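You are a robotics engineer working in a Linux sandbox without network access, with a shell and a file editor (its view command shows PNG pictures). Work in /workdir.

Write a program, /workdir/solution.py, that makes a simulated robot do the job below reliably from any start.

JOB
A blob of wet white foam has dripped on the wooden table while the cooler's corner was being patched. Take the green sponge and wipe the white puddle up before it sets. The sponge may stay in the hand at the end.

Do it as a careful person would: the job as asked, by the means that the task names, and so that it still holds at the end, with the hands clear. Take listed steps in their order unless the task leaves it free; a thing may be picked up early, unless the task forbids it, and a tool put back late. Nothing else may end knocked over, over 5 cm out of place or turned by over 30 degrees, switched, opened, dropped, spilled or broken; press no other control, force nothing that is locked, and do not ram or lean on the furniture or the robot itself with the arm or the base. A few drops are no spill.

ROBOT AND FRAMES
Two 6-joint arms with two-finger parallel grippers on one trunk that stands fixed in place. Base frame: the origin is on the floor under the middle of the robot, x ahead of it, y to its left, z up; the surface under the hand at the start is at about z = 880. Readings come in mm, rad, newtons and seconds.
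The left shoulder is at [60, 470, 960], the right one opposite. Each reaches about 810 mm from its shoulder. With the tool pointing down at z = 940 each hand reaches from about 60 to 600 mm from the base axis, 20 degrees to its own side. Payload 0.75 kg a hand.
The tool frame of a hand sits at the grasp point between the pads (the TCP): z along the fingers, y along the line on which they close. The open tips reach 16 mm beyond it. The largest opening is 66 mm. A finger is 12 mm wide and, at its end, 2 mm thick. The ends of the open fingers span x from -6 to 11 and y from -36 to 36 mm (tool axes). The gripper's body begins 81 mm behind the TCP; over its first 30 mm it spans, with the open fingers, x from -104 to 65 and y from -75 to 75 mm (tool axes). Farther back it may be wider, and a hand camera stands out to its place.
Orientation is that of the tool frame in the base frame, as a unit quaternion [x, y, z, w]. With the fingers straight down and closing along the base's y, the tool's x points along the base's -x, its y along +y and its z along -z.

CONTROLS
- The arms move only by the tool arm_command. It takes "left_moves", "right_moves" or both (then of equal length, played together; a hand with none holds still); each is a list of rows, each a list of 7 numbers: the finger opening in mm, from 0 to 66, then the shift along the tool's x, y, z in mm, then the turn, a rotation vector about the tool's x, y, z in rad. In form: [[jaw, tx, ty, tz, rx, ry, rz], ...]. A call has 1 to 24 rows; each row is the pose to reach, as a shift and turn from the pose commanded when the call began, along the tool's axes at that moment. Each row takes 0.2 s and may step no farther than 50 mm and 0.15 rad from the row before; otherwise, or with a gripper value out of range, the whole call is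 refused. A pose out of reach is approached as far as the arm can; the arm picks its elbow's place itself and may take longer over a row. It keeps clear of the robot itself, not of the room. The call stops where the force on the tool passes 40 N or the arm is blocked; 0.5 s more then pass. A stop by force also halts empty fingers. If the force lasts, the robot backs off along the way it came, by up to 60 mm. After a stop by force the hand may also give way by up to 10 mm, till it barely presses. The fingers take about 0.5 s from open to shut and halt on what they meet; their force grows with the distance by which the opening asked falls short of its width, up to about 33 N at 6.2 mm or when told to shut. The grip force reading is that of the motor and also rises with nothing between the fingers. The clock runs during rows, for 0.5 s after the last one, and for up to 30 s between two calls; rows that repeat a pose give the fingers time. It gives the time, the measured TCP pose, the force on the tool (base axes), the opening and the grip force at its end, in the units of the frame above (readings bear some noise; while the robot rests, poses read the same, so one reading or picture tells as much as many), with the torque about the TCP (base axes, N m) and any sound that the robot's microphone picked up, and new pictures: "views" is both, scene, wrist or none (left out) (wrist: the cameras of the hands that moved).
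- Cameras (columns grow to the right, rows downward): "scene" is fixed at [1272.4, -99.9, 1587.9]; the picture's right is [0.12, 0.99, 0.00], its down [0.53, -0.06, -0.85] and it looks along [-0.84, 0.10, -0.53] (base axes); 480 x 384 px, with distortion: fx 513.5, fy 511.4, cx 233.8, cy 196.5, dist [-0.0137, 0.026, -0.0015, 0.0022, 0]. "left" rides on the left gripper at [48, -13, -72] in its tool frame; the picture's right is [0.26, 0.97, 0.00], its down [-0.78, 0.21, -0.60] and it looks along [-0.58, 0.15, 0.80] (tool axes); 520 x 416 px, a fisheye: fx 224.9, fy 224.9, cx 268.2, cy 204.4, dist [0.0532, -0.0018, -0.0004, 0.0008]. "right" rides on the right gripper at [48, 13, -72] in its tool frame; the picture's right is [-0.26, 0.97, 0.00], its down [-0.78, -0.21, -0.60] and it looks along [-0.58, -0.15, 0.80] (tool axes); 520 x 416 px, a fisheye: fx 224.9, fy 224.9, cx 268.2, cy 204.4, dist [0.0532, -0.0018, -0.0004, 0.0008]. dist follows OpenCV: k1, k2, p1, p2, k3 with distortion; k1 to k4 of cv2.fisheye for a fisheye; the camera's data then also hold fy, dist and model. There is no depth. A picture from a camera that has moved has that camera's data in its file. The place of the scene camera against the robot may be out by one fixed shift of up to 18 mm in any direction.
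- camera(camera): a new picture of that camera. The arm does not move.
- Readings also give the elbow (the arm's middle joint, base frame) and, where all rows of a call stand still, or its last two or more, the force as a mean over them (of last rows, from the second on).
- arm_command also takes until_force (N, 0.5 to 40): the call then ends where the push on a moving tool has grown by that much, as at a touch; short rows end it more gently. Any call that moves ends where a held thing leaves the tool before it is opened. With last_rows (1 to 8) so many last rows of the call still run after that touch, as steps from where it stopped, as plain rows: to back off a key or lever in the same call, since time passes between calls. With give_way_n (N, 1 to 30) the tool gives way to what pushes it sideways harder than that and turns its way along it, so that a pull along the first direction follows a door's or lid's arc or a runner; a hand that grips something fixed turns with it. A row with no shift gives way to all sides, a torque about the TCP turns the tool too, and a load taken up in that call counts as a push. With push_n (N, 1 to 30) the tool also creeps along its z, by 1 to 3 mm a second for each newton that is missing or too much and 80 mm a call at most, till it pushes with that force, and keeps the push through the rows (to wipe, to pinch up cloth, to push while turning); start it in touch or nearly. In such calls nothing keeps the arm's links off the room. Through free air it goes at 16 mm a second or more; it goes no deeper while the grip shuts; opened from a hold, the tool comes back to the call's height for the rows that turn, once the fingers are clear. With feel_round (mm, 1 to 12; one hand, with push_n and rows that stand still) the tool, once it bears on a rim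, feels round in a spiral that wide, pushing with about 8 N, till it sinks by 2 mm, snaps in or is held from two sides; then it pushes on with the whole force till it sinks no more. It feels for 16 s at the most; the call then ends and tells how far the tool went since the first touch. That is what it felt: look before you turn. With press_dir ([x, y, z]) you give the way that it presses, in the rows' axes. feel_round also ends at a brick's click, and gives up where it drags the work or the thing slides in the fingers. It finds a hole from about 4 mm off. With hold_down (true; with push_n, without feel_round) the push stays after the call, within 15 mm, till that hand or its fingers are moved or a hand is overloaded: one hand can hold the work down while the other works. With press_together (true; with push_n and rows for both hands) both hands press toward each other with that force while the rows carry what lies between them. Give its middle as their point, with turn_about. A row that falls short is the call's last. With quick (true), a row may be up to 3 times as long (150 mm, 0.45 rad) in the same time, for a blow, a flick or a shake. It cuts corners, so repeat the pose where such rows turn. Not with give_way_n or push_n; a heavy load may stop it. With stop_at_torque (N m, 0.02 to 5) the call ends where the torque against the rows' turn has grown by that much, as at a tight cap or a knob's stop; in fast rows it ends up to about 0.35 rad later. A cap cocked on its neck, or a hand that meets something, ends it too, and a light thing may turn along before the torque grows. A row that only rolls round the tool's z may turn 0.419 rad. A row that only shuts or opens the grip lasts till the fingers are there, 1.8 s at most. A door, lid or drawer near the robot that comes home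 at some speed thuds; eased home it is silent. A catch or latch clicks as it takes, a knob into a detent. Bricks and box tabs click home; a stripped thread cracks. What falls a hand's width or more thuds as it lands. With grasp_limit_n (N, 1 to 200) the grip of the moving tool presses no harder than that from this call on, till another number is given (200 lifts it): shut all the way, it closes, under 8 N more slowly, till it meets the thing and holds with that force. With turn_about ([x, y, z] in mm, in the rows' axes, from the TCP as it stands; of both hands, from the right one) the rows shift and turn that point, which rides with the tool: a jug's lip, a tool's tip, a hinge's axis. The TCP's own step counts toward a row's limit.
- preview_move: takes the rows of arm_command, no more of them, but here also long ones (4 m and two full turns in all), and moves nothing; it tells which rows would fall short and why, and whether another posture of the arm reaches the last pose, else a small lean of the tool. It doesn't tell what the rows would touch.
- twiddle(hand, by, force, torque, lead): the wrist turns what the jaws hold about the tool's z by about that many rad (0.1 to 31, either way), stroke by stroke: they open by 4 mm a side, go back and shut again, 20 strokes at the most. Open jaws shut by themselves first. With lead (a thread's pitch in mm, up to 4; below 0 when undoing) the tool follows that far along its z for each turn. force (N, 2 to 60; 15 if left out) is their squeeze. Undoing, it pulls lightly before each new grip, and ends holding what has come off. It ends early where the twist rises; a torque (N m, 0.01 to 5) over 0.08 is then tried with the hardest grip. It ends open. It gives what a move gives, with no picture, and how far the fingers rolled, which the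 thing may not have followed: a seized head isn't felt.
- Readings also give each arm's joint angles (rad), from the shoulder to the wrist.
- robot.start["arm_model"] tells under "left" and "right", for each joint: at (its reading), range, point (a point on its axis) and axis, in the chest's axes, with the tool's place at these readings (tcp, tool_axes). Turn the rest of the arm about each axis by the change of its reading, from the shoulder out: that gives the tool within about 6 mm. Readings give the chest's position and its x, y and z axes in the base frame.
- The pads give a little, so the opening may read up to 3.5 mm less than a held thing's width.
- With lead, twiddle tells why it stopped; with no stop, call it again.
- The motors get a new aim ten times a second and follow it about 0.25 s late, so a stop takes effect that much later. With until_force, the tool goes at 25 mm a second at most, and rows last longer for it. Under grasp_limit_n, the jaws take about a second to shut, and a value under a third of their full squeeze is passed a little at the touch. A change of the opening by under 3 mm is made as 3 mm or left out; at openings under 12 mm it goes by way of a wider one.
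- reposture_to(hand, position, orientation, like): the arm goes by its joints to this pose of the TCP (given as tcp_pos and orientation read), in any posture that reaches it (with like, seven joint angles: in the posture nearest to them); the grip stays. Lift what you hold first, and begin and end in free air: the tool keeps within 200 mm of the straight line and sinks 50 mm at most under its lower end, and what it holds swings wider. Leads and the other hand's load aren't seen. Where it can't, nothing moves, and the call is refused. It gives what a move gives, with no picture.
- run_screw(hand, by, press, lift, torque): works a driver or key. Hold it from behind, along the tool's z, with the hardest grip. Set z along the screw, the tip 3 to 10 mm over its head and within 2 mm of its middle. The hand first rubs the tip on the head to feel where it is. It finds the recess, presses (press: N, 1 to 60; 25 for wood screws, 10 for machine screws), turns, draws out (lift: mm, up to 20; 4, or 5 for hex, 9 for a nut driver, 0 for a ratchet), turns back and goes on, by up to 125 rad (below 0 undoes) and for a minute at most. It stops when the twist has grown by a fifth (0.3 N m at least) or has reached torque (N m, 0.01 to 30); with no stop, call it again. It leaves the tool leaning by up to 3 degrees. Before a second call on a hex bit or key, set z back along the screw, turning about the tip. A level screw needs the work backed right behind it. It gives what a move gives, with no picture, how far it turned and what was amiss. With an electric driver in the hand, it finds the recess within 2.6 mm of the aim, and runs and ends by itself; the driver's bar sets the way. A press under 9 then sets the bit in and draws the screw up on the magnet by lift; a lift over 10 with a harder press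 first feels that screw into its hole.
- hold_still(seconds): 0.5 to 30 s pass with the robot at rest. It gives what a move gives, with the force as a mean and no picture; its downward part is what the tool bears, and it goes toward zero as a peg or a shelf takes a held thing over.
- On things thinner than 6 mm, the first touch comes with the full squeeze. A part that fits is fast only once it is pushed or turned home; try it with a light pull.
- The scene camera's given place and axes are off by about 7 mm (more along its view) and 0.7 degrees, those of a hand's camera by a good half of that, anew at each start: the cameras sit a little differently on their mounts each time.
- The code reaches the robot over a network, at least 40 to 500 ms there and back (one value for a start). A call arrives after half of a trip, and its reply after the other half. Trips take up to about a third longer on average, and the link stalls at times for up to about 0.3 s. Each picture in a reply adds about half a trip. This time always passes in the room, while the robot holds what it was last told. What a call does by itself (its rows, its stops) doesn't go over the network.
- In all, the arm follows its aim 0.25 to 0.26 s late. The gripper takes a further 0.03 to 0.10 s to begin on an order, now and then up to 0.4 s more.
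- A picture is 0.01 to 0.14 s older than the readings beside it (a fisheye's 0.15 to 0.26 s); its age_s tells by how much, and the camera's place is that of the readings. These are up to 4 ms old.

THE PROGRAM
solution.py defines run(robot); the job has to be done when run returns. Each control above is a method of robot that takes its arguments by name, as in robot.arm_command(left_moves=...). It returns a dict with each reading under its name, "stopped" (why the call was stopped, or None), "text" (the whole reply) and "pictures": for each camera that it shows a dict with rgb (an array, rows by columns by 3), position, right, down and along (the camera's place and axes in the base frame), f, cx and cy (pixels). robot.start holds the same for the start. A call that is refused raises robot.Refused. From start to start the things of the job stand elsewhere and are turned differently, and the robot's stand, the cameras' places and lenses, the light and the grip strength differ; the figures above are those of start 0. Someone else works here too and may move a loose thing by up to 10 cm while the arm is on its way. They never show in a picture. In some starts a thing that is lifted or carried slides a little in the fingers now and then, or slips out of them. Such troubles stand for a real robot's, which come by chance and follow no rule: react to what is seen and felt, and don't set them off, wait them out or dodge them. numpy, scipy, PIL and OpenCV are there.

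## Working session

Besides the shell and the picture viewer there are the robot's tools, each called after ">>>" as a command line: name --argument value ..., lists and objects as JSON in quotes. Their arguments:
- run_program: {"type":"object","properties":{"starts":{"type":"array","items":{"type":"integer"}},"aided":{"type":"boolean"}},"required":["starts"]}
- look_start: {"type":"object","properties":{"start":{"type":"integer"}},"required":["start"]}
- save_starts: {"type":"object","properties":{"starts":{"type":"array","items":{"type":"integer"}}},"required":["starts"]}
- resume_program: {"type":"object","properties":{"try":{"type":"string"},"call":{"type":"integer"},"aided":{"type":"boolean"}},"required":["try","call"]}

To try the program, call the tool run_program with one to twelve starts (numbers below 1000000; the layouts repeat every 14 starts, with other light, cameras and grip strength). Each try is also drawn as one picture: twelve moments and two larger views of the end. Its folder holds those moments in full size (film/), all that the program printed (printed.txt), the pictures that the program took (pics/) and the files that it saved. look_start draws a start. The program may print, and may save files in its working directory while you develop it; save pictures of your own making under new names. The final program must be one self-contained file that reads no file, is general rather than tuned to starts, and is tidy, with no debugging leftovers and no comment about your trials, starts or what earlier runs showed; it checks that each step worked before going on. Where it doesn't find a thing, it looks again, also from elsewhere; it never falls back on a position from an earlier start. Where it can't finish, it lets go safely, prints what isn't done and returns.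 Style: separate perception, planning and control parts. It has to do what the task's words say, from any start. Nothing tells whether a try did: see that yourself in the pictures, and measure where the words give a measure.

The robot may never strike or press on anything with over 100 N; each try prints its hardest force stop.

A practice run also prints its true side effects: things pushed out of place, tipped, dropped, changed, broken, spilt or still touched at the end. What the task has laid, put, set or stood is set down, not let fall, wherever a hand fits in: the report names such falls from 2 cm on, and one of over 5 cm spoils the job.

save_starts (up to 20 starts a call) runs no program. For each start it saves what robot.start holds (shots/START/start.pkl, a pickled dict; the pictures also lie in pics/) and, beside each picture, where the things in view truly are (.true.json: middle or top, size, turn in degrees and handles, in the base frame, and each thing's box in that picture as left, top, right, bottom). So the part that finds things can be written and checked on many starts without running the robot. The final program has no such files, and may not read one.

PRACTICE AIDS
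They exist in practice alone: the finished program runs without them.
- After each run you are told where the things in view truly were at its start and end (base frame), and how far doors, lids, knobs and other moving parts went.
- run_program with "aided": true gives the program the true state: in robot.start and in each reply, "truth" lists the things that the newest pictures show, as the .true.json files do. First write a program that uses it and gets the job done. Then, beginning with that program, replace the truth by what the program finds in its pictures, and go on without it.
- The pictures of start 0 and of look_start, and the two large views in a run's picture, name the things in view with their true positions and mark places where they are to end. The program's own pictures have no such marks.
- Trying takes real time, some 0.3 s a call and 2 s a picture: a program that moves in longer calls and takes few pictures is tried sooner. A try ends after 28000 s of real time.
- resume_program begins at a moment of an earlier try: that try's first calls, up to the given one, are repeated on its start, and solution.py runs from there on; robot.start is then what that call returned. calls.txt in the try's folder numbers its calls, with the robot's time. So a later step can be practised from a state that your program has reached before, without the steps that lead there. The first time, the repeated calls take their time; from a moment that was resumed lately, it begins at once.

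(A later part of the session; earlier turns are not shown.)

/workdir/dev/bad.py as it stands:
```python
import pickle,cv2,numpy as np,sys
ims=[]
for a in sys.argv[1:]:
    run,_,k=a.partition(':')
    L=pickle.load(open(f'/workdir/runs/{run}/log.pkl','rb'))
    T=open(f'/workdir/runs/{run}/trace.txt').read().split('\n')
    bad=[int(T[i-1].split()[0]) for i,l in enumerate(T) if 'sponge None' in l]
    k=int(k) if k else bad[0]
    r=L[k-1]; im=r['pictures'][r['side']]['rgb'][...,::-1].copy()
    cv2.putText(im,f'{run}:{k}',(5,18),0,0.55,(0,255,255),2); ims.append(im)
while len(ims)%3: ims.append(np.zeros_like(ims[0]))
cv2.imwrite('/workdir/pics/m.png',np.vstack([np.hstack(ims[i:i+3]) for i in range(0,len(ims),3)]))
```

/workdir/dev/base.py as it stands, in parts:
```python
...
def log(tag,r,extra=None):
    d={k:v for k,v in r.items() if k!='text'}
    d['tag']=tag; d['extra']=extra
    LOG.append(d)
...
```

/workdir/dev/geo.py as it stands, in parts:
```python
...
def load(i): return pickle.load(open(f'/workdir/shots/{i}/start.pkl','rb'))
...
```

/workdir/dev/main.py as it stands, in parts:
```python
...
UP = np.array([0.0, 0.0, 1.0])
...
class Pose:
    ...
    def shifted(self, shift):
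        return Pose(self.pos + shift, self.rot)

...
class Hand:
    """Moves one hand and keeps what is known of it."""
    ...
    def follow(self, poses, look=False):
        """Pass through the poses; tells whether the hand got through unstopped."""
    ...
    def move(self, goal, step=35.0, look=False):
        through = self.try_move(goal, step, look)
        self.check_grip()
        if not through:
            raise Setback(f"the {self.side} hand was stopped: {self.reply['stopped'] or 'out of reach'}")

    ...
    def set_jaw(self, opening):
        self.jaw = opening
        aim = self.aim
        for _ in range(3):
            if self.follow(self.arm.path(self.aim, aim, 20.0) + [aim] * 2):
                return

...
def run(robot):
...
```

```bash
cd /workdir; sed -n 1,200p runs/012_start10/trace.txt | grep -v "^[0-9]* .*make_room" | awk 'BEGIN{n=0} /^[0-9]/{sub(/straddle\/steer/,"S"); sub(/ rot \[[^]]*\]/,""); sub(/ F \[[^]]*\]/,""); sub(/ jaw 66.0 [0-9.]*/,""); printf "\n%s",$0; next} {gsub(/array/,""); gsub(/ +/," "); sub(/eyes [0-9]/,""); printf "%s",$0}' | cut -c1-220 | sed -n 5,62p
```

```text
5 14.5 r S aim [ 468.2 -174.2  991.8] err [-3.5 -3.  -6.3] jaw 65.9 0.1  T [486.0, -186.0, 896.0] 912.0 sponge (([ 484.8, -182.4, 896.4]), '338.1', ([-1.8, -0.7]), '0.17')  offset [-9. -2.5 59. ] twist 0.1
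6 15.8 r S aim [ 477.5 -175.2  964.8] err [-1.7  0.6 -1.3] jaw 65.9 0.1  T [486.0, -186.0, 896.0] 912.0 sponge (([ 484.1, -182.8, 896.2]), '338.0', ([-1.6, -0.5]), '0.17')  offset [ 0.7 5. 37.1] twist -0.3
7 17.0 r S aim [ 475.  -179.6  946.7] err [-0.5  0.1 -1.5] jaw 65.9 0.1  T [486.0, -186.0, 896.0] 912.0 sponge (([ 483.1, -182.6, 896.2]), '338.0', ([-1.6, -0.4]), '0.20')  offset [ 2.2 -0.4 18.9] twist -0.1
8 18.1 r S aim [ 473.2 -178.4  935.9] err [ 0.6 -2.1 -1.6] jaw 65.9 0.1  T [486.0, -186.0, 896.0] 912.0 sponge (([ 483. , -182.2, 896.2]), '338.0', ([-1.5, -0.3]), '0.20')  offset [ 2.2 -1.9 7.9] twist 0.3
9 19.1 r S aim [ 471.9 -175.8  935.9] err [ 0.2 -2.6 -3.3] jaw 65.9 0.0  T [486.0, -186.0, 896.0] 912.0 sponge (([ 482.8, -181.9, 896.1]), '337.9', ([-1.5, -0.4]), '0.21')  offset [ 0. -0.8 6.3] twist 0.3
10 20.1 r S aim [ 472.1 -175.1  937.7] err [-0.  -3.7 -6.8] jaw 65.9 0.0  T [486.0, -186.0, 896.0] 912.0 sponge (([ 483.1, -182. , 896. ]), '337.9', ([-1.5, -0.3]), '0.22')  offset [-0.1 -1.3 4.7] twist 0.2
11 21.2 r S aim [ 472.8 -173.9  941. ] err [-0.6 -5.1 -7.9] jaw 65.9 0.1  T [486.0, -186.0, 896.0] 912.0 sponge (([ 482.8, -182.1, 896.2]), '338.0', ([-1.5, -0.4]), '0.21')  offset [ 0.3 -1.3 6.7] twist 0.4
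12 22.2 r S aim [ 473.  -172.6  942.3] err [ 0.2 -4.8 -7. ] jaw 65.9 0.0  T [486.0, -186.0, 896.0] 912.0 sponge (([ 483.3, -182.1, 896.4]), '338.0', ([-1.5, -0.4]), '0.21')  offset [0.1 0.3 8.7] twist 0.6
13 23.5 r S aim [ 472.7 -172.8  927.6] err [ 2.1 -2.3 -1.6] jaw 65.9 0.0  T [486.0, -186.0, 896.0] 912.0 sponge (([ 483.1, -182.4, 896. ]), '337.9', ([-1.7, -0. ]), '0.51')  offset [ 0.9 3.5 -0.2] twist 0.1
14 24.9 r recover/rise aim [ 472.7 -172.8  994. ] err [  2.1  -2.4 -27.4] jaw 65.9 0.0  T [486.0, -186.0, 896.0] 912.0
15 26.1 r pick_up/approach aim [ 433.5 -182.4  994. ] err [  3.4   0.9 -18.4] jaw 65.9 0.1  T [486.0, -186.0, 896.0] 912.0 sponge (([ 482.8, -180.6, 896. ]), '-22.3', ([-1.3, -0.5]), '0.17') 
16 27.5 r S aim [ 468.9 -176.3  992.5] err [-1.6 -4.  -7.4] jaw 65.9 0.0  T [486.0, -186.0, 896.0] 912.0 sponge (([ 485.2, -182.1, 896.1]), '337.7', ([-1.5, -0.8]), '0.18')  offset [-5.6 -4.9 59. ] twist -0.1
17 28.8 r S aim [ 476.  -173.9  965.5] err [-0.2 -1.2 -3.1] jaw 65.9 0.0  T [486.0, -186.0, 896.0] 912.0 sponge (([ 483.9, -182.7, 896.1]), '337.6', ([-1.5, -0.5]), '0.17')  offset [ 1.2 4.3 36.3] twist -0.5
18 30.1 r S aim [ 473.2 -177.4  948.2] err [ 0.9 -0.5 -3.1] jaw 65.9 0.0  T [486.0, -186.0, 896.0] 912.0 sponge (([ 483.6, -182.6, 896. ]), '337.6', ([-1.5, -0.5]), '0.22')  offset [ 0.9 0.8 18.9] twist 0.1
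19 31.3 r S aim [ 472.  -177.8  937.3] err [ 0.4 -2.2 -2.2] jaw 65.9 0.1  T [486.0, -186.0, 896.0] 912.0 sponge (([ 483.1, -182.4, 896.2]), '337.6', ([-1.5, -0.4]), '0.22')  offset [ 0.6 -1.9 8.7] twist 0.4
20 32.4 r S aim [ 472.2 -175.7  936.6] err [ 0.1 -4.4 -6.3] jaw 65.9 0.1  T [486.0, -186.0, 896.0] 912.0 sponge (([ 483. , -182.3, 896.1]), '337.6', ([-1.5, -0.4]), '0.20')  offset [ 0.6 -2.2 4. ] twist 0.5
21 33.4 r S aim [ 472.5 -173.5  940.6] err [-0.4 -5.7 -9.1] jaw 65.9 0.0  T [486.0, -186.0, 896.0] 912.0 sponge (([ 483.1, -182.2, 896.5]), '337.6', ([-1.6, -0.3]), '0.20')  offset [ 0.1 -1.6 4.8] twist 0.5
22 34.5 r S aim [ 473.  -171.9  943.7] err [-0.1 -5.6 -8.2] jaw 65.9 0.0  T [486.0, -186.0, 896.0] 912.0 sponge (([ 483.1, -182.2, 896. ]), '337.6', ([-1.5, -0.4]), '0.20')  offset [0.2 0.3 9.4] twist 0.6
23 35.7 r S aim [ 472.7 -172.1  928.4] err [ 1.7 -2.8 -2. ] jaw 65.9 0.0  T [486.0, -186.0, 896.0] 912.0 sponge (([ 482.9, -182.3, 896.1]), '337.6', ([-1.5, -0.1]), '0.49')  offset [0.7 3.5 0.2] twist 0.4
24 37.2 r recover/rise aim [ 472.7 -172.1  994. ] err [  0.6  -1.8 -27.5] jaw 65.9 0.1  T [486.0, -186.0, 896.0] 912.0
25 38.4 r pick_up/approach aim [ 433.3 -182.3  994. ] err [  2.6   1.9 -18.7] jaw 65.9 0.0  T [486.0, -186.0, 896.0] 912.0 sponge (([ 483. , -180.7, 895.3]), '157.4', ([-1.3, -0.7]), '0.15') 
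26 39.7 r S aim [ 470.3 -176.6  992. ] err [-3.  -1.4 -6.9] jaw 65.9 0.1  T [486.0, -186.0, 896.0] 912.0 sponge (([ 485. , -182.6, 896.3]), '337.4', ([-1.6, -0.7]), '0.17')  offset [-6.5 -3. 58.7] twist 0.0
27 41.0 r S aim [ 477.4 -176.3  965.3] err [-0.9  1.  -2. ] jaw 65.9 0.1  T [486.0, -186.0, 896.0] 912.0 sponge (([ 484.3, -183. , 895.6]), '337.3', ([-1.6, -0.5]), '0.17')  offset [ 1.5 3.9 37.6] twist -0.3
28 42.2 r S aim [ 474.6 -179.3  946.7] err [ 0.5 -0.9 -2.2] jaw 65.9 0.0  T [486.0, -186.0, 896.0] 912.0 sponge (([ 483.7, -183.2, 895.2]), '337.2', ([-1.5, -0.6]), '0.23')  offset [ 2.4 -1.3 19.2] twist 0.2
29 43.3 r S aim [ 472.9 -177.2  935.5] err [ 1.7 -2.5 -1.2] jaw 65.9 0.0  T [486.0, -186.0, 896.0] 912.0 sponge (([ 483.1, -182.4, 896.1]), '337.2', ([-1.5, -0.4]), '0.21')  offset [ 2.4 -1.5 8. ] twist 0.2
30 44.4 r S aim [ 471.3 -174.9  935.5] err [ 1.6 -2.7 -2.2] jaw 65.9 0.0  T [486.0, -186.0, 896.0] 912.0 sponge (([ 483.2, -182.4, 895.9]), '337.2', ([-1.5, -0.4]), '0.20')  offset [ 0. -0.3 7.2] twist 0.2
31 45.6 r S aim [ 471.4 -174.6  922.2] err [ 1.9 -2.7 -1.2] jaw 65.9 0.0  T [486.0, -186.0, 896.0] 912.0 sponge (([ 483. , -182.2, 896. ]), '337.1', ([-1.4, -0.3]), '0.22')  offset [ 0.5 0. -5.2] twist 0.2
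32 46.9 r S aim [ 471.  -174.5  906.5] err [ 1.9 -3.2 -1.9] jaw 65.9 0.1  T [486.0, -186.0, 896.0] 912.0 sponge None 
33 48.5 r recover/rise aim [ 471.  -174.5  994. ] err [  0.8  -2.3 -26.4] jaw 65.9 0.0  T [484.0, -189.0, 896.0] 912.0
34 49.7 r pick_up/approach aim [ 433.5 -182.2  994. ] err [  2.8   1.4 -19.6] jaw 65.9 0.1  T [484.0, -189.0, 896.0] 912.0 sponge (([ 480. , -183.9, 895.3]), '-19.9', ([-1.3, -0.5]), '0.19') 
35 51.1 r S aim [ 466.5 -180.9  992.9] err [ -1.7  -2.6 -10.7] jaw 65.9 0.1  T [484.0, -189.0, 896.0] 912.0 sponge (([ 482.2, -185.2, 896.5]), '340.3', ([-1.7, -0.6]), '0.18')  offset [-5.4 -3.6 55.6] twist 0.3
36 52.3 r S aim [ 472.8 -179.3  969.4] err [ 0.4 -0.3 -1.5] jaw 65.9 0.1  T [484.0, -189.0, 896.0] 912.0 sponge (([ 481.6, -185.7, 896.1]), '340.2', ([-1.5, -0.5]), '0.18')  offset [ 1.6 4. 41.7] twist -0.3
37 53.6 r S aim [ 469.9 -182.4  946.6] err [ 0.2 -1.2 -1.4] jaw 65.9 0.1  T [484.0, -189.0, 896.0] 912.0 sponge (([ 480.8, -185.4, 896.4]), '340.2', ([-1.6, -0.3]), '0.22')  offset [ 0.7 -1.2 18.7] twist 0.2
38 54.7 r S aim [ 469.7 -181.1  936. ] err [ 0.4 -2.7 -1.1] jaw 65.9 0.0  T [484.0, -189.0, 896.0] 912.0 sponge (([ 480.4, -185.3, 896.5]), '340.1', ([-1.5, -0.2]), '0.21')  offset [ 1.1 -1.4 8.2] twist 0.3
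39 55.8 r S aim [ 469.2 -179.4  935.8] err [ 0.8 -4.4 -3.9] jaw 65.9 0.1  T [484.0, -189.0, 896.0] 912.0 sponge (([ 480.4, -185.3, 896.3]), '340.1', ([-1.5, -0.3]), '0.22')  offset [ 1. -1.4 5.4] twist 0.3
40 56.8 r S aim [ 468.7 -177.7  938.4] err [ 0.5 -5.4 -7.3] jaw 65.9 0.1  T [484.0, -189.0, 896.0] 912.0 sponge (([ 480.5, -185.3, 896.5]), '340.1', ([-1.5, -0.3]), '0.22')  offset [-0.1 -1.2 4.4] twist 0.3
41 58.0 r S aim [ 469.3 -176.7  942. ] err [ 0.1 -5.4 -7.9] jaw 65.9 0.1  T [484.0, -189.0, 896.0] 912.0 sponge (([ 481. , -184.9, 897.4]), '340.2', ([-1.5, -0.2]), '0.21')  offset [-0.6 -0.8 6.5] twist 0.5
42 59.2 r S aim [ 470.1 -176.1  929.5] err [ 1.5 -2.8 -1.1] jaw 65.9 0.1  T [484.0, -189.0, 896.0] 912.0 sponge (([ 480.8, -185.1, 896.2]), '340.1', ([-1.4, -0.1]), '0.38')  offset [0.6 3.5 2. ] twist 0.3
43 60.8 r recover/rise aim [ 470.1 -176.1  994. ] err [  0.9  -3.8 -26.6] jaw 65.9 0.1  T [484.0, -189.0, 896.0] 912.0
44 61.9 r pick_up/approach aim [ 430.6 -186.3  994. ] err [  3.   -0.4 -18.7] jaw 65.9 0.0  T [484.0, -189.0, 896.0] 912.0 sponge (([ 479.6, -183.8, 895.5]), '159.8', ([-1.2, -0.5]), '0.17') 
45 63.3 r S aim [ 466.5 -177.3  992.3] err [-2.4 -3.3 -7.1] jaw 65.9 0.1  T [484.0, -189.0, 896.0] 912.0 sponge (([ 482.9, -185.2, 896. ]), '339.9', ([-1.6, -0.7]), '0.16')  offset [-7.5 -3.4 59.1] twist 0.1
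46 64.6 r S aim [ 474.7 -176.8  965.2] err [-0.2 -0.6 -3. ] jaw 65.9 0.0  T [484.0, -189.0, 896.0] 912.0 sponge (([ 481.9, -186.1, 896.3]), '339.7', ([-1.6, -0.5]), '0.17')  offset [ 1.6 4.6 35.8] twist -0.3
47 65.9 r S aim [ 471.6 -180.6  948.3] err [ 0.1  0.5 -1.4] jaw 65.9 0.1  T [484.0, -189.0, 896.0] 912.0 sponge (([ 481.1, -185.7, 896.4]), '339.7', ([-1.5, -0.4]), '0.22')  offset [ 0.7 0.7 20.4] twist 0.0
48 67.1 r S aim [ 470.7 -181.   936. ] err [-0.2 -0.5 -1.8] jaw 65.9 0.1  T [484.0, -189.0, 896.0] 912.0 sponge (([ 480.8, -185.6, 895.9]), '339.7', ([-1.4, -0.3]), '0.21')  offset [ 0.3 -0.9 8.1] twist -0.0
49 68.2 r S aim [ 470.7 -180.   935.9] err [-0.3 -1.7 -2.1] jaw 65.9 0.0  T [484.0, -189.0, 896.0] 912.0 sponge (([ 480.9, -185.5, 896.1]), '339.7', ([-1.4, -0.4]), '0.22')  offset [ 0.3 -1.4 7.6] twist 0.1
50 69.2 r S aim [ 471.  -178.7  936.3] err [-0.8 -2.9 -5.3] jaw 65.9 0.1  T [484.0, -189.0, 896.0] 912.0 sponge (([ 480.8, -185.1, 896.4]), '339.7', ([-1.5, -0.4]), '0.22')  offset [ 0.1 -1.7 4.4] twist 0.2
51 70.3 r S aim [ 471.4 -177.   939.9] err [-0.7 -3.6 -6.2] jaw 65.9 0.2  T [484.0, -189.0, 896.0] 912.0 sponge (([ 481. , -185.3, 896.5]), '339.7', ([-1.5, -0.3]), '0.22')  offset [ 0. -0.6 7. ] twist 0.2
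52 71.5 r S aim [ 471.6 -176.4  926.9] err [ 0.9 -2.5 -1.5] jaw 65.9 0.1  T [484.0, -189.0, 896.0] 912.0 sponge (([ 480.7, -185.9, 896.1]), '339.6', ([-1.8, 0.1]), '0.55')  offset [ 1.1 2.3 -0.9] twist -0.0
53 72.8 r S aim [ 469.8 -178.3  906.8] err [ 1.6 -3.   1.6] jaw 65.9 0.1  T [482.0, -193.0, 901.0] 925.0 sponge None 
54 74.5 r recover/rise aim [ 469.8 -178.3  994. ] err [ -0.2  -3.6 -27.4] jaw 65.9 0.0  T [484.0, -184.0, 896.0] 912.0
55 75.7 r pick_up/approach aim [ 430.7 -186.5  994. ] err [  3.3  -1.1 -17.3] jaw 65.9 0.0  T [484.0, -184.0, 896.0] 912.0 sponge (([ 480.5, -179.1, 896.1]), '-19.6', ([-1.3, -0.8]), '0.15') 
56 77.0 r S aim [ 466.1 -174.3  991.4] err [-1.6 -3.9 -6.9] jaw 65.9 0.2  T [484.0, -184.0, 896.0] 912.0 sponge (([ 483. , -180.1, 896. ]), '340.4', ([-1.6, -0.7]), '0.19')  offset [-6.5 -2.9 58.4] twist 0.0
57 78.3 r S aim [ 473.2 -173.7  964.9] err [ 1.1  0.3 -1.8] jaw 65.9 0.1  T [484.0, -184.0, 896.0] 912.0 sponge (([ 482.6, -180.7, 896.1]), '340.3', ([-1.5, -0.4]), '0.17')  offset [ 1.3 5.8 36.9] twist -0.3
58 79.5 r S aim [ 470.  -178.7  947. ] err [ 0.8 -0.2 -2.1] jaw 65.9 0.1  T [484.0, -184.0, 896.0] 912.0 sponge (([ 481.6, -180.3, 896.2]), '340.3', ([-1.5, -0.4]), '0.23')  offset [ 0.7 -1. 18.5] twist -0.0
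59 80.6 r S aim [ 469.7 -177.5  936.5] err [ 1.  -1.6 -1.5] jaw 65.9 0.1  T [484.0, -184.0, 896.0] 912.0 sponge (([ 481.2, -180.4, 896.6]), '340.3', ([-1.5, -0.3]), '0.23')  offset [ 1. -1. 8.2] twist -0.1
60 81.6 r S aim [ 469.1 -176.2  936.2] err [ 1.5 -3.  -3.2] jaw 65.9 0.1  T [484.0, -184.0, 896.0] 912.0 sponge (([ 481.2, -180.3, 896.3]), '340.3', ([-1.5, -0.3]), '0.21')  offset [ 1. -1.3 6.5] twist 0.1
61 82.7 r S aim [ 468.6 -174.6  937.7] err [ 1.8 -4.4 -4.9] jaw 65.9 0.0  T [484.0, -184.0, 896.0] 912.0 sponge (([ 481.2, -180.2, 896.4]), '340.3', ([-1.5, -0.3]), '0.20')  offset [ 0.8 -1.3 6.2] twist 0.1
62 83.8 r S aim [ 468.3 -173.1  939.5] err [ 0.6 -5.4 -6.6] jaw 65.9 0.1  T [484.0, -184.0, 896.0] 912.0 sponge (([ 481.1, -180.3, 896.4]), '340.3', ([-1.5, -0.3]), '0.21')  offset [-0.7 -1.2 6.3] twist 0.1
```

```bash
cd /workdir; cat dev/base.py | head -60; python - <<'E'
import pickle
L=pickle.load(open('runs/012_start1/log.pkl','rb'))
for k in (13,19,20): print(k,[ (a if a in('pictures','truth') else (a,b)) for a,b in L[k-1].items() if not a.startswith('left') and a not in('aim','eyes')])
E
```

```text
import numpy as np, cv2, pickle
from scipy.spatial.transform import Rotation as Rot, Slerp

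def tool_axes(heading, lean):
    c,s=np.cos(heading),np.sin(heading)
    z=np.array([c*np.sin(lean),s*np.sin(lean),-np.cos(lean)])
    y=np.array([-s,c,0.0])
    return np.column_stack([np.cross(y,z),y,z])

LOG=[]
def log(tag,r,extra=None):
    d={k:v for k,v in r.items() if k!='text'}
    d['tag']=tag; d['extra']=extra
    LOG.append(d)
def dump():
    pickle.dump(LOG,open('log.pkl','wb'))

class Arm:
    def __init__(s,robot,side):
        s.robot=robot; s.side=side; s.last=robot.start
        s.p=s.pos.copy(); s.R=s.rot.copy(); s.jaw=66.0
    @property
    def pos(s): return np.array(s.last[s.side+'_tcp_pos'],float)
    @property
    def rot(s): return Rot.from_quat(s.last[s.side+'_orientation']).as_matrix()
    @property
    def force(s): return np.array(s.last[s.side+'_wrist_force'],float)
    def send(s,poses,tag='',**kw):
        rows=[[float(j),*(s.R.T@(p-s.p)).tolist(),*Rot.from_matrix(s.R.T@R).as_rotvec().tolist()] for p,R,j in poses]
        r=s.robot.arm_command(**{s.side+'_moves':rows},**kw)
        s.last=r; s.p,s.R,s.jaw=poses[-1][0].copy(),poses[-1][1].copy(),poses[-1][2]
        log(tag,r,dict(p=s.p.copy(),R=s.R.copy(),side=s.side))
        print(f"{tag} t={r['time_s']:.1f} cmd={s.p.round(1)} err={(s.pos-s.p).round(1)} rerr={np.degrees(Rot.from_matrix(s.rot@s.R.T).as_rotvec()).round(1)} F={s.force} open={r[s.side+'_opening']} gf={r[s.side+'_grip_force']} stop={r['stopped']}")
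        pass
        return r
    def go(s,p,R=None,jaw=None,step=35,turn=0.12,hold=0,tag='',views=None,**kw):
        p=np.array(p,float); R=s.R if R is None else R; jaw=s.jaw if jaw is None else jaw
        w=Rot.from_matrix(s.R.T@R).as_rotvec()
        n=max(1,int(np.ceil(max(np.linalg.norm(p-s.p)/step,np.linalg.norm(w)/turn))))
        poses=[(s.p+(p-s.p)*k/n,s.R@Rot.from_rotvec(w*k/n).as_matrix(),jaw) for k in range(1,n+1)]+[(p,R,jaw)]*hold
        while poses:
            part,poses=poses[:24],poses[24:]
            k=dict(kw)
            if views and not poses: k['views']=views
            r=s.send(part,tag,**k)
            if r['stopped']: break
        return r
13 [('stopped', 'stopped in row 2 (right hand): the held thing left the tool; the commanded pose is now the measured one'), ('time_s', 25.1), ('right_tcp_pos', [373.6, -152.8, 906.7]), ('right_orientation', [-0.175, 0.968, 0.034, 0.176]), ('right_wrist_force', [-4.2, -4.2, -2.4]), ('right_mean force', [-0.51, 0.73, 6.04]), ('right_moment', [0.29, -0.28, 0.09]), ('right_opening', 34.2), ('right_grip_force', 9.5), ('right_joint angles', [0.866, 0.211, 0.0, 1.871, -0.248, 0.754, 0.661]), ('right_elbow', [137.9, -377.8, 1240.8]), ("right joints allow a turn about the tool's z of", [2.269, -3.665]), ('chest position', [0.1, 0.1, 960.0]), ('chest axes', [[1.0, 0.0, 0.0], [0.0, 1.0, 0.0], [0.0, 0.0, 1.0]]), ('stopped in row 2 (right hand)', 'the held thing left the tool; the commanded pose is now the measured one'), 'truth', 'pictures', ('tag', 'pick_up/set_jaw'), ('side', 'right')]
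19 [('stopped', None), ('time_s', 34.5), ('right_tcp_pos', [431.1, -38.0, 907.5]), ('right_orientation', [0.697, -0.694, -0.12, -0.13]), ('right_wrist_force', [4.2, 2.6, 9.1]), ('right_moment', [-0.38, 0.29, 0.08]), ('right_opening', 34.0), ('right_grip_force', 9.4), ('right_joint angles', [0.777, 0.634, 0.0, 1.182, 0.274, 1.079, -0.899]), ('right_elbow', [220.9, -312.2, 1167.0]), ("right joints allow a turn about the tool's z of", [3.84, -2.094]), ('chest position', [0.0, 0.1, 960.0]), ('chest axes', [[1.0, 0.0, 0.0001], [0.0, 1.0, 0.0], [-0.0001, 0.0, 1.0]]), 'truth', 'pictures', ('tag', 'hand_over/put_down/press_down'), ('side', 'right')]
20 [('stopped', None), ('time_s', 37.2), ('right_tcp_pos', [430.9, -37.6, 907.6]), ('right_orientation', [0.696, -0.695, -0.122, -0.13]), ('right_wrist_force', [-3.2, -2.2, -1.2]), ('right_mean force', [-2.9, -2.61, -1.01]), ('right_moment', [0.14, -0.27, -0.06]), ('right_opening', 66.0), ('right_grip_force', 0.1), ('right_joint angles', [0.777, 0.634, 0.0, 1.182, 0.279, 1.079, -0.899]), ('right_elbow', [220.9, -312.2, 1167.0]), ("right joints allow a turn about the tool's z of", [3.84, -2.094]), ('chest position', [0.1, 0.1, 960.0]), ('chest axes', [[1.0, 0.0, 0.0], [0.0, 1.0, 0.0], [0.0, 0.0, 1.0]]), 'truth', 'pictures', ('tag', 'hand_over/put_down/set_jaw'), ('side', 'right')]
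```

```bash
cd /workdir; cat > dev/exp.py <<'E'


# ---- experiment helpers
def resumed(robot, run, call):
    L=_pk.load(open(f'/workdir/runs/{run}/log.pkl','rb')); r=L[call-1]
    st=_pk.load(open('/workdir/shots/%d/start.pkl'%(int(run.split('start')[1])%28),'rb'))
    robot.start.setdefault('arm_model',st['arm_model'])
    h=Hand(robot,r['side']); h.aim=Pose(r['aim'][0],Rotation.from_quat(r['aim'][1])); h.eyes=list(r['eyes'])*3
    return h
E
cat > dev/x1.py <<'E'
def _run(robot):
    h=resumed(robot,'012_start1',19); h.jaw=35
    for j in (45,55,60,66):
        h.jaw=j; h.follow([h.aim],look=True); print(h.reply['text'][:600])
    for dz in (15,8,8,8,8,8,8):
        h.move(h.aim.shifted(dz*UP),look=True)
E
cat dev/main.py dev/hook.py dev/exp.py dev/x1.py > solution.py
```

```text
(no output)
```

>>> resume_program --try "012_start1" --call 19 --aided true

```text
start 1: the program ran to its end; ended at 51 s after 11 calls; force stops 0; side effects: sponge was laid on the spill, not wiped over it; picture: runs/013_start1/film.png
truly, at the start (base frame, mm): sponge middle [381.0, -150.0, 896.0]; sanding block middle [700.0, -200.0, 895.0], turned -80.0 degrees
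truly, at the end (base frame, mm): sponge middle [429.0, -29.0, 896.0]; crumb of old foam middle [725.0, 40.0, 883.0], turned 30.0 degrees; sanding block middle [700.0, -200.0, 895.0], turned -80.0 degrees; bench brush middle [808.0, 35.0, 903.0], turned -86.0 degrees; hanging loop middle [784.0, 187.0, 883.0]
truly, parts that move: cooler latch turns from 0 (shut) to 90 (open) degrees: -0 at the start, -0 to -0 on the way, -0 at the end; drain end carrying handle turns from 0 (shut) to 168 (open) degrees: -0 at the start, -0 to -0 on the way, -0 at the end
time_s: 37.4
left_tcp_pos: [300.2, 434.9, 1076.4]
left_orientation: [0.0, 1.0, -0.005, -0.003]
left_wrist_force: [0.4, 0.4, 0.7]
left_mean force: [0.81, 0.56, 0.56]
left_moment: [-0.08, 0.01, -0.01]
left_opening: 66.0
left_grip_force: 0.1
left_joint angles: [0.136, -0.38, 0.0, 1.899, 0.01, 1.627, 0.138]
left_elbow: [5.1, 478.0, 1260.9]
right_tcp_pos: [431.1, -38.0, 907.2]
right_orientation: [0.697, -0.694, -0.121, -0.131]
right_wrist_force: [1.6, -0.2, 1.2]
right_mean force: [-1.3, -1.13, 0.14]
right_moment: [0.03, 0.09, -0.03]
right_opening: 45.1
right_grip_force: 5.9
right_joint angles: [0.7
time_s: 39.2
left_tcp_pos: [300.2, 434.9, 1076.4]
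left_orientation: [0.0, 1.0, -0.005, -0.003]
left_wrist_force: [0.9, 0.5, 0.6]
left_mean force: [0.92, 0.65, 0.22]
left_moment: [-0.1, 0.02, -0.08]
left_opening: 66.0
left_grip_force: 0.1
left_joint angles: [0.136, -0.38, 0.0, 1.899, 0.01, 1.627, 0.138]
left_elbow: [5.1, 478.0, 1260.9]
right_tcp_pos: [430.8, -37.7, 907.4]
right_orientation: [0.697, -0.695, -0.122, -0.131]
right_wrist_force: [-4.0, -1.7, -0.8]
right_mean force: [-2.74, -2.01, -0.37]
right_moment: [0.07, -0.32, -0.06]
right_opening: 53.7
right_grip_force: 3.1
right_joint angles: 
time_s: 41.0
left_tcp_pos: [300.2, 434.9, 1076.3]
left_orientation: [0.0, 1.0, -0.005, -0.003]
left_wrist_force: [-0.3, 0.0, -0.8]
left_mean force: [0.72, 0.72, 0.35]
left_moment: [-0.07, 0.01, -0.02]
left_opening: 66.0
left_grip_force: 0.0
left_joint angles: [0.136, -0.38, 0.0, 1.899, 0.01, 1.627, 0.138]
left_elbow: [5.1, 478.0, 1260.9]
right_tcp_pos: [431.0, -37.4, 907.6]
right_orientation: [0.696, -0.695, -0.123, -0.131]
right_wrist_force: [-3.5, -2.1, 0.2]
right_mean force: [-3.16, -2.42, -0.69]
right_moment: [0.12, -0.3, -0.04]
right_opening: 60.2
right_grip_force: 0.6
right_joint angles:
time_s: 42.4
left_tcp_pos: [300.1, 434.9, 1076.3]
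left_orientation: [0.0, 1.0, -0.005, -0.003]
left_wrist_force: [1.3, 0.8, 0.0]
left_mean force: [0.57, 0.45, 0.35]
left_moment: [-0.03, 0.01, -0.03]
left_opening: 66.0
left_grip_force: 0.0
left_joint angles: [0.138, -0.38, 0.0, 1.899, 0.01, 1.627, 0.138]
left_elbow: [5.1, 478.0, 1260.9]
right_tcp_pos: [431.4, -37.9, 907.4]
right_orientation: [0.697, -0.695, -0.121, -0.131]
right_wrist_force: [0.9, 0.7, 0.3]
right_mean force: [-0.85, -1.26, -0.53]
right_moment: [0.03, 0.07, 0.01]
right_opening: 66.0
right_grip_force: 0.1
right_joint angles: [0.7
calls 11 t 51.1
```

```bash
cd /workdir; cut -c1-200 runs/013_start1/trace.txt; python dev/bad.py 013_start1:1 013_start1:3 013_start1:4 013_start1:5 013_start1:6 013_start1:7 013_start1:8 013_start1:9 013_start1:11
```

```text
1 37.4 r _run_module_as_main/_run_code aim [430.2 -39.6 894.6] err [ 0.9  1.6 12.6] rot [ 0.7 -0.9  0.1] F [ 1.6 -0.2  1.2] jaw 45.1 5.9  T [431.0, -29.0, 897.0] 913.0
2 39.2 r _run_module_as_main/_run_code aim [430.2 -39.6 894.6] err [ 0.6  1.9 12.8] rot [ 0.8 -0.8  0. ] F [-4.  -1.7 -0.8] jaw 53.7 3.1  T [431.0, -29.0, 897.0] 913.0
3 41.0 r _run_module_as_main/_run_code aim [430.2 -39.6 894.6] err [ 0.8  2.2 13. ] rot [ 0.9 -0.7 -0. ] F [-3.5 -2.1  0.2] jaw 60.2 0.6  T [431.0, -28.0, 898.0] 914.0
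4 42.4 r _run_module_as_main/_run_code aim [430.2 -39.6 894.6] err [ 1.2  1.7 12.8] rot [ 0.7 -0.9  0. ] F [0.9 0.7 0.3] jaw 66.0 0.1  T [431.0, -28.0, 896.0] 912.0
5 43.8 r  aim [430.2 -39.6 909.6] err [-1.5 -0.7 -1.5] rot [-0.1 -0.1  0.2] F [-15.4 -13.4  -3.5] jaw 66.0 0.0  T [429.0, -29.0, 896.0] 912.0
6 45.0 r  aim [430.2 -39.6 917.6] err [-1.4 -1.  -5.9] rot [-0.2  0.2  0.3] F [-11.1 -11.8  -4.9] jaw 66.0 0.1  T [429.0, -29.0, 896.0] 912.0
7 46.2 r  aim [430.2 -39.6 925.6] err [ -2.2  -1.3 -10.1] rot [-0.7  0.5  0.3] F [-9.8 -8.7 -7.4] jaw 66.0 0.0  T [429.0, -29.0, 897.0] 913.0
8 47.4 r  aim [430.2 -39.6 933.6] err [ -1.4  -0.8 -11.7] rot [-0.7  0.7  0.2] F [-9.2 -8.4 -6.7] jaw 66.0 0.1  T [429.0, -29.0, 896.0] 912.0
9 48.6 r  aim [430.2 -39.6 941.6] err [ -1.7  -1.1 -14.5] rot [-1.   1.   0.3] F [-7.  -6.4 -7.4] jaw 66.0 0.0  T [429.0, -29.0, 896.0] 912.0
10 49.9 r  aim [430.2 -39.6 949.6] err [ -1.7  -1.1 -16.6] rot [-1.2  1.1  0.3] F [-5.3 -3.6 -8.2] jaw 66.0 0.1  T [429.0, -29.0, 896.0] 912.0
11 51.1 r  aim [430.2 -39.6 957.6] err [ -1.3  -0.9 -17.6] rot [-1.3  1.3  0.2] F [-4.  -3.5 -8.3] jaw 66.0 0.0  T [429.0, -29.0, 896.0] 912.0
```

View /workdir/pics/m.png

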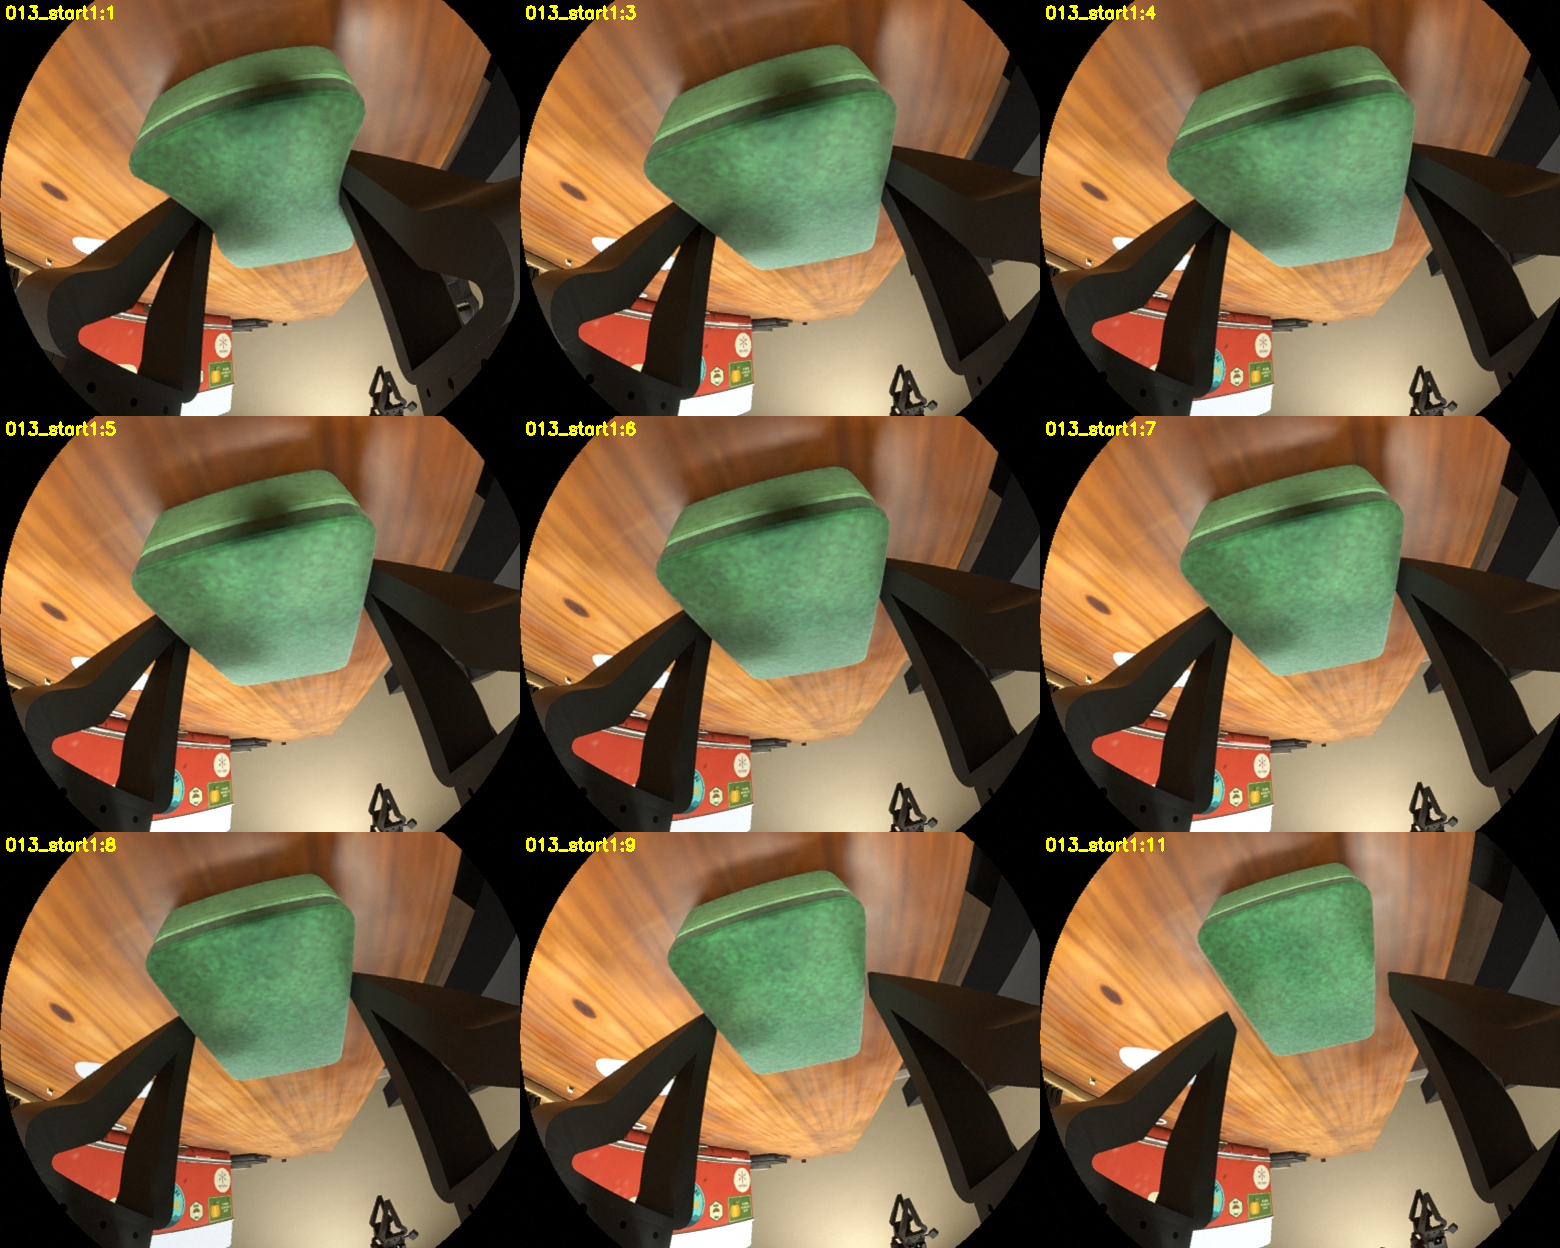

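```bash
cd /workdir; cat > dev/x1.py <<'E'
def _run(robot):
    h=resumed(robot,'012_start1',19); h.jaw=35
    h.set_jaw(66.0); print(h.reply['text'][600:1800])
    h.follow([h.aim],look=True)
    for dz in (15,8,8,8,8,8,8):
        h.move(h.aim.shifted(dz*UP),look=True)
E
cat dev/main.py dev/hook.py dev/exp.py dev/x1.py > solution.py
```

```text
(no output)
```

>>> resume_program --try "012_start1" --call 19 --aided true

```text
start 1: the program ran to its end; ended at 47 s after 9 calls; force stops 0; side effects: sponge was laid on the spill, not wiped over it; picture: runs/014_start1/film.png
truly, at the start (base frame, mm): sponge middle [381.0, -150.0, 896.0]; sanding block middle [700.0, -200.0, 895.0], turned -80.0 degrees
truly, at the end (base frame, mm): sponge middle [433.0, -31.0, 901.0]; crumb of old foam middle [725.0, 40.0, 883.0], turned 30.0 degrees; sanding block middle [700.0, -200.0, 895.0], turned -80.0 degrees; bench brush middle [808.0, 35.0, 903.0], turned -86.0 degrees; hanging loop middle [784.0, 187.0, 883.0]
[0.777, 0.634, 0.0, 1.182, 0.279, 1.079, -0.899]
right_elbow: [220.9, -312.3, 1167.0]
right joints allow a turn about the tool's z of: [3.84, -2.094]
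chest position: [0.1, 0.1, 960.0]
chest axes: [[1.0, 0.0, 0.0], [0.0, 1.0, 0.0], [0.0, 0.0, 1.0]]
calls 9 t 47.0
```

```bash
cd /workdir; cut -c1-200 runs/014_start1/trace.txt
```

```text
1 37.2 r _run_code/set_jaw aim [430.2 -39.6 894.6] err [ 0.6  1.9 12.8] rot [ 0.7 -0.7 -0. ] F [-2.1 -2.7 -0.2] jaw 66.0 0.0  T [431.0, -29.0, 896.0] 912.0
2 38.4 r _run_module_as_main/_run_code aim [430.2 -39.6 894.6] err [ 0.6  1.9 12.8] rot [ 0.7 -0.7 -0. ] F [-2.5 -2.5 -1.6] jaw 66.0 0.1  T [431.0, -29.0, 896.0] 912.0
3 39.6 r  aim [430.2 -39.6 909.6] err [-1.7 -1.  -0.1] rot [-0.3  0.2  0.2] F [-10.5 -10.4  -2.8] jaw 66.0 0.0  T [429.0, -30.0, 897.0] 913.0
4 40.8 r  aim [430.2 -39.6 917.6] err [-1.4 -1.8 -5.4] rot [-0.6  0.2  0.4] F [-11.6 -10.4  -4.2] jaw 66.0 0.1  T [429.0, -30.0, 896.0] 912.0
5 42.0 r  aim [430.2 -39.6 925.6] err [-2.  -2.2 -9.7] rot [-0.9  0.5  0.4] F [-10.1  -9.   -6.3] jaw 66.0 0.0  T [429.0, -30.0, 896.0] 912.0
6 43.3 r  aim [430.2 -39.6 933.6] err [ -1.6  -1.6 -11.1] rot [-1.   0.7  0.2] F [-6.7 -6.8 -7. ] jaw 66.0 0.1  T [429.0, -30.0, 896.0] 912.0
7 44.5 r  aim [430.2 -39.6 941.6] err [ -1.3  -1.6 -14.6] rot [-1.2  0.9  0.3] F [-6.4 -6.  -7.8] jaw 66.0 0.1  T [429.0, -30.0, 897.0] 913.0
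8 45.8 r  aim [430.2 -39.6 949.6] err [ -1.5  -1.7 -16.8] rot [-1.3  1.   0.3] F [-4.1 -5.1 -8.8] jaw 66.0 0.0  T [431.0, -31.0, 900.0] 919.0
9 47.0 r  aim [430.2 -39.6 957.6] err [ -1.1  -1.  -18. ] rot [-1.4  1.   0.4] F [-5.  -5.1 -8.2] jaw 66.0 0.0  T [433.0, -31.0, 901.0] 922.0
```

```bash
cd /workdir; python - <<'E'
import pickle,numpy as np,cv2
for run in ('012_start8','012_start13','012_start10'):
    L=pickle.load(open(f'runs/{run}/log.pkl','rb'))
    r=[r for r in L if r['pictures']][3]; p=r['pictures'][r['side']]; im=p['rgb'].max(-1).astype(float)
    v,u=np.mgrid[:416,:520]; rad=np.hypot(u-p['cx'],v-p['cy'])
    print(run,p['cx'],p['cy'],p['f'],[ (k,int(np.percentile(im[(rad>k)&(rad<k+2)],80))) for k in range(255,280,2)])
    rad=np.hypot(u-260,v-208)
    print('   ',[ (k,int(np.percentile(im[(rad>k)&(rad<k+2)],80))) for k in range(255,280,2)])
E
```

```text
012_start8 268.2 204.4 224.9 [(255, 221), (257, 227), (259, 228), (261, 230), (263, 237), (265, 236), (267, 181), (269, 14), (271, 1), (273, 1), (275, 1), (277, 1), (279, 1)]
    [(255, 219), (257, 216), (259, 197), (261, 136), (263, 100), (265, 79), (267, 66), (269, 64), (271, 58), (273, 51), (275, 43), (277, 2), (279, 1)]
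012_start13 268.2 204.4 224.9 [(255, 173), (257, 174), (259, 175), (261, 175), (263, 175), (265, 179), (267, 161), (269, 4), (271, 3), (273, 3), (275, 3), (277, 3), (279, 3)]
    [(255, 169), (257, 172), (259, 151), (261, 90), (263, 86), (265, 82), (267, 80), (269, 79), (271, 79), (273, 78), (275, 79), (277, 3), (279, 2)]
012_start10 268.2 204.4 224.9 [(255, 236), (257, 235), (259, 235), (261, 236), (263, 236), (265, 233), (267, 209), (269, 4), (271, 3), (273, 3), (275, 3), (277, 3), (279, 2)]
    [(255, 230), (257, 229), (259, 231), (261, 233), (263, 234), (265, 193), (267, 194), (269, 197), (271, 199), (273, 208), (275, 200), (277, 4), (279, 2)]
```

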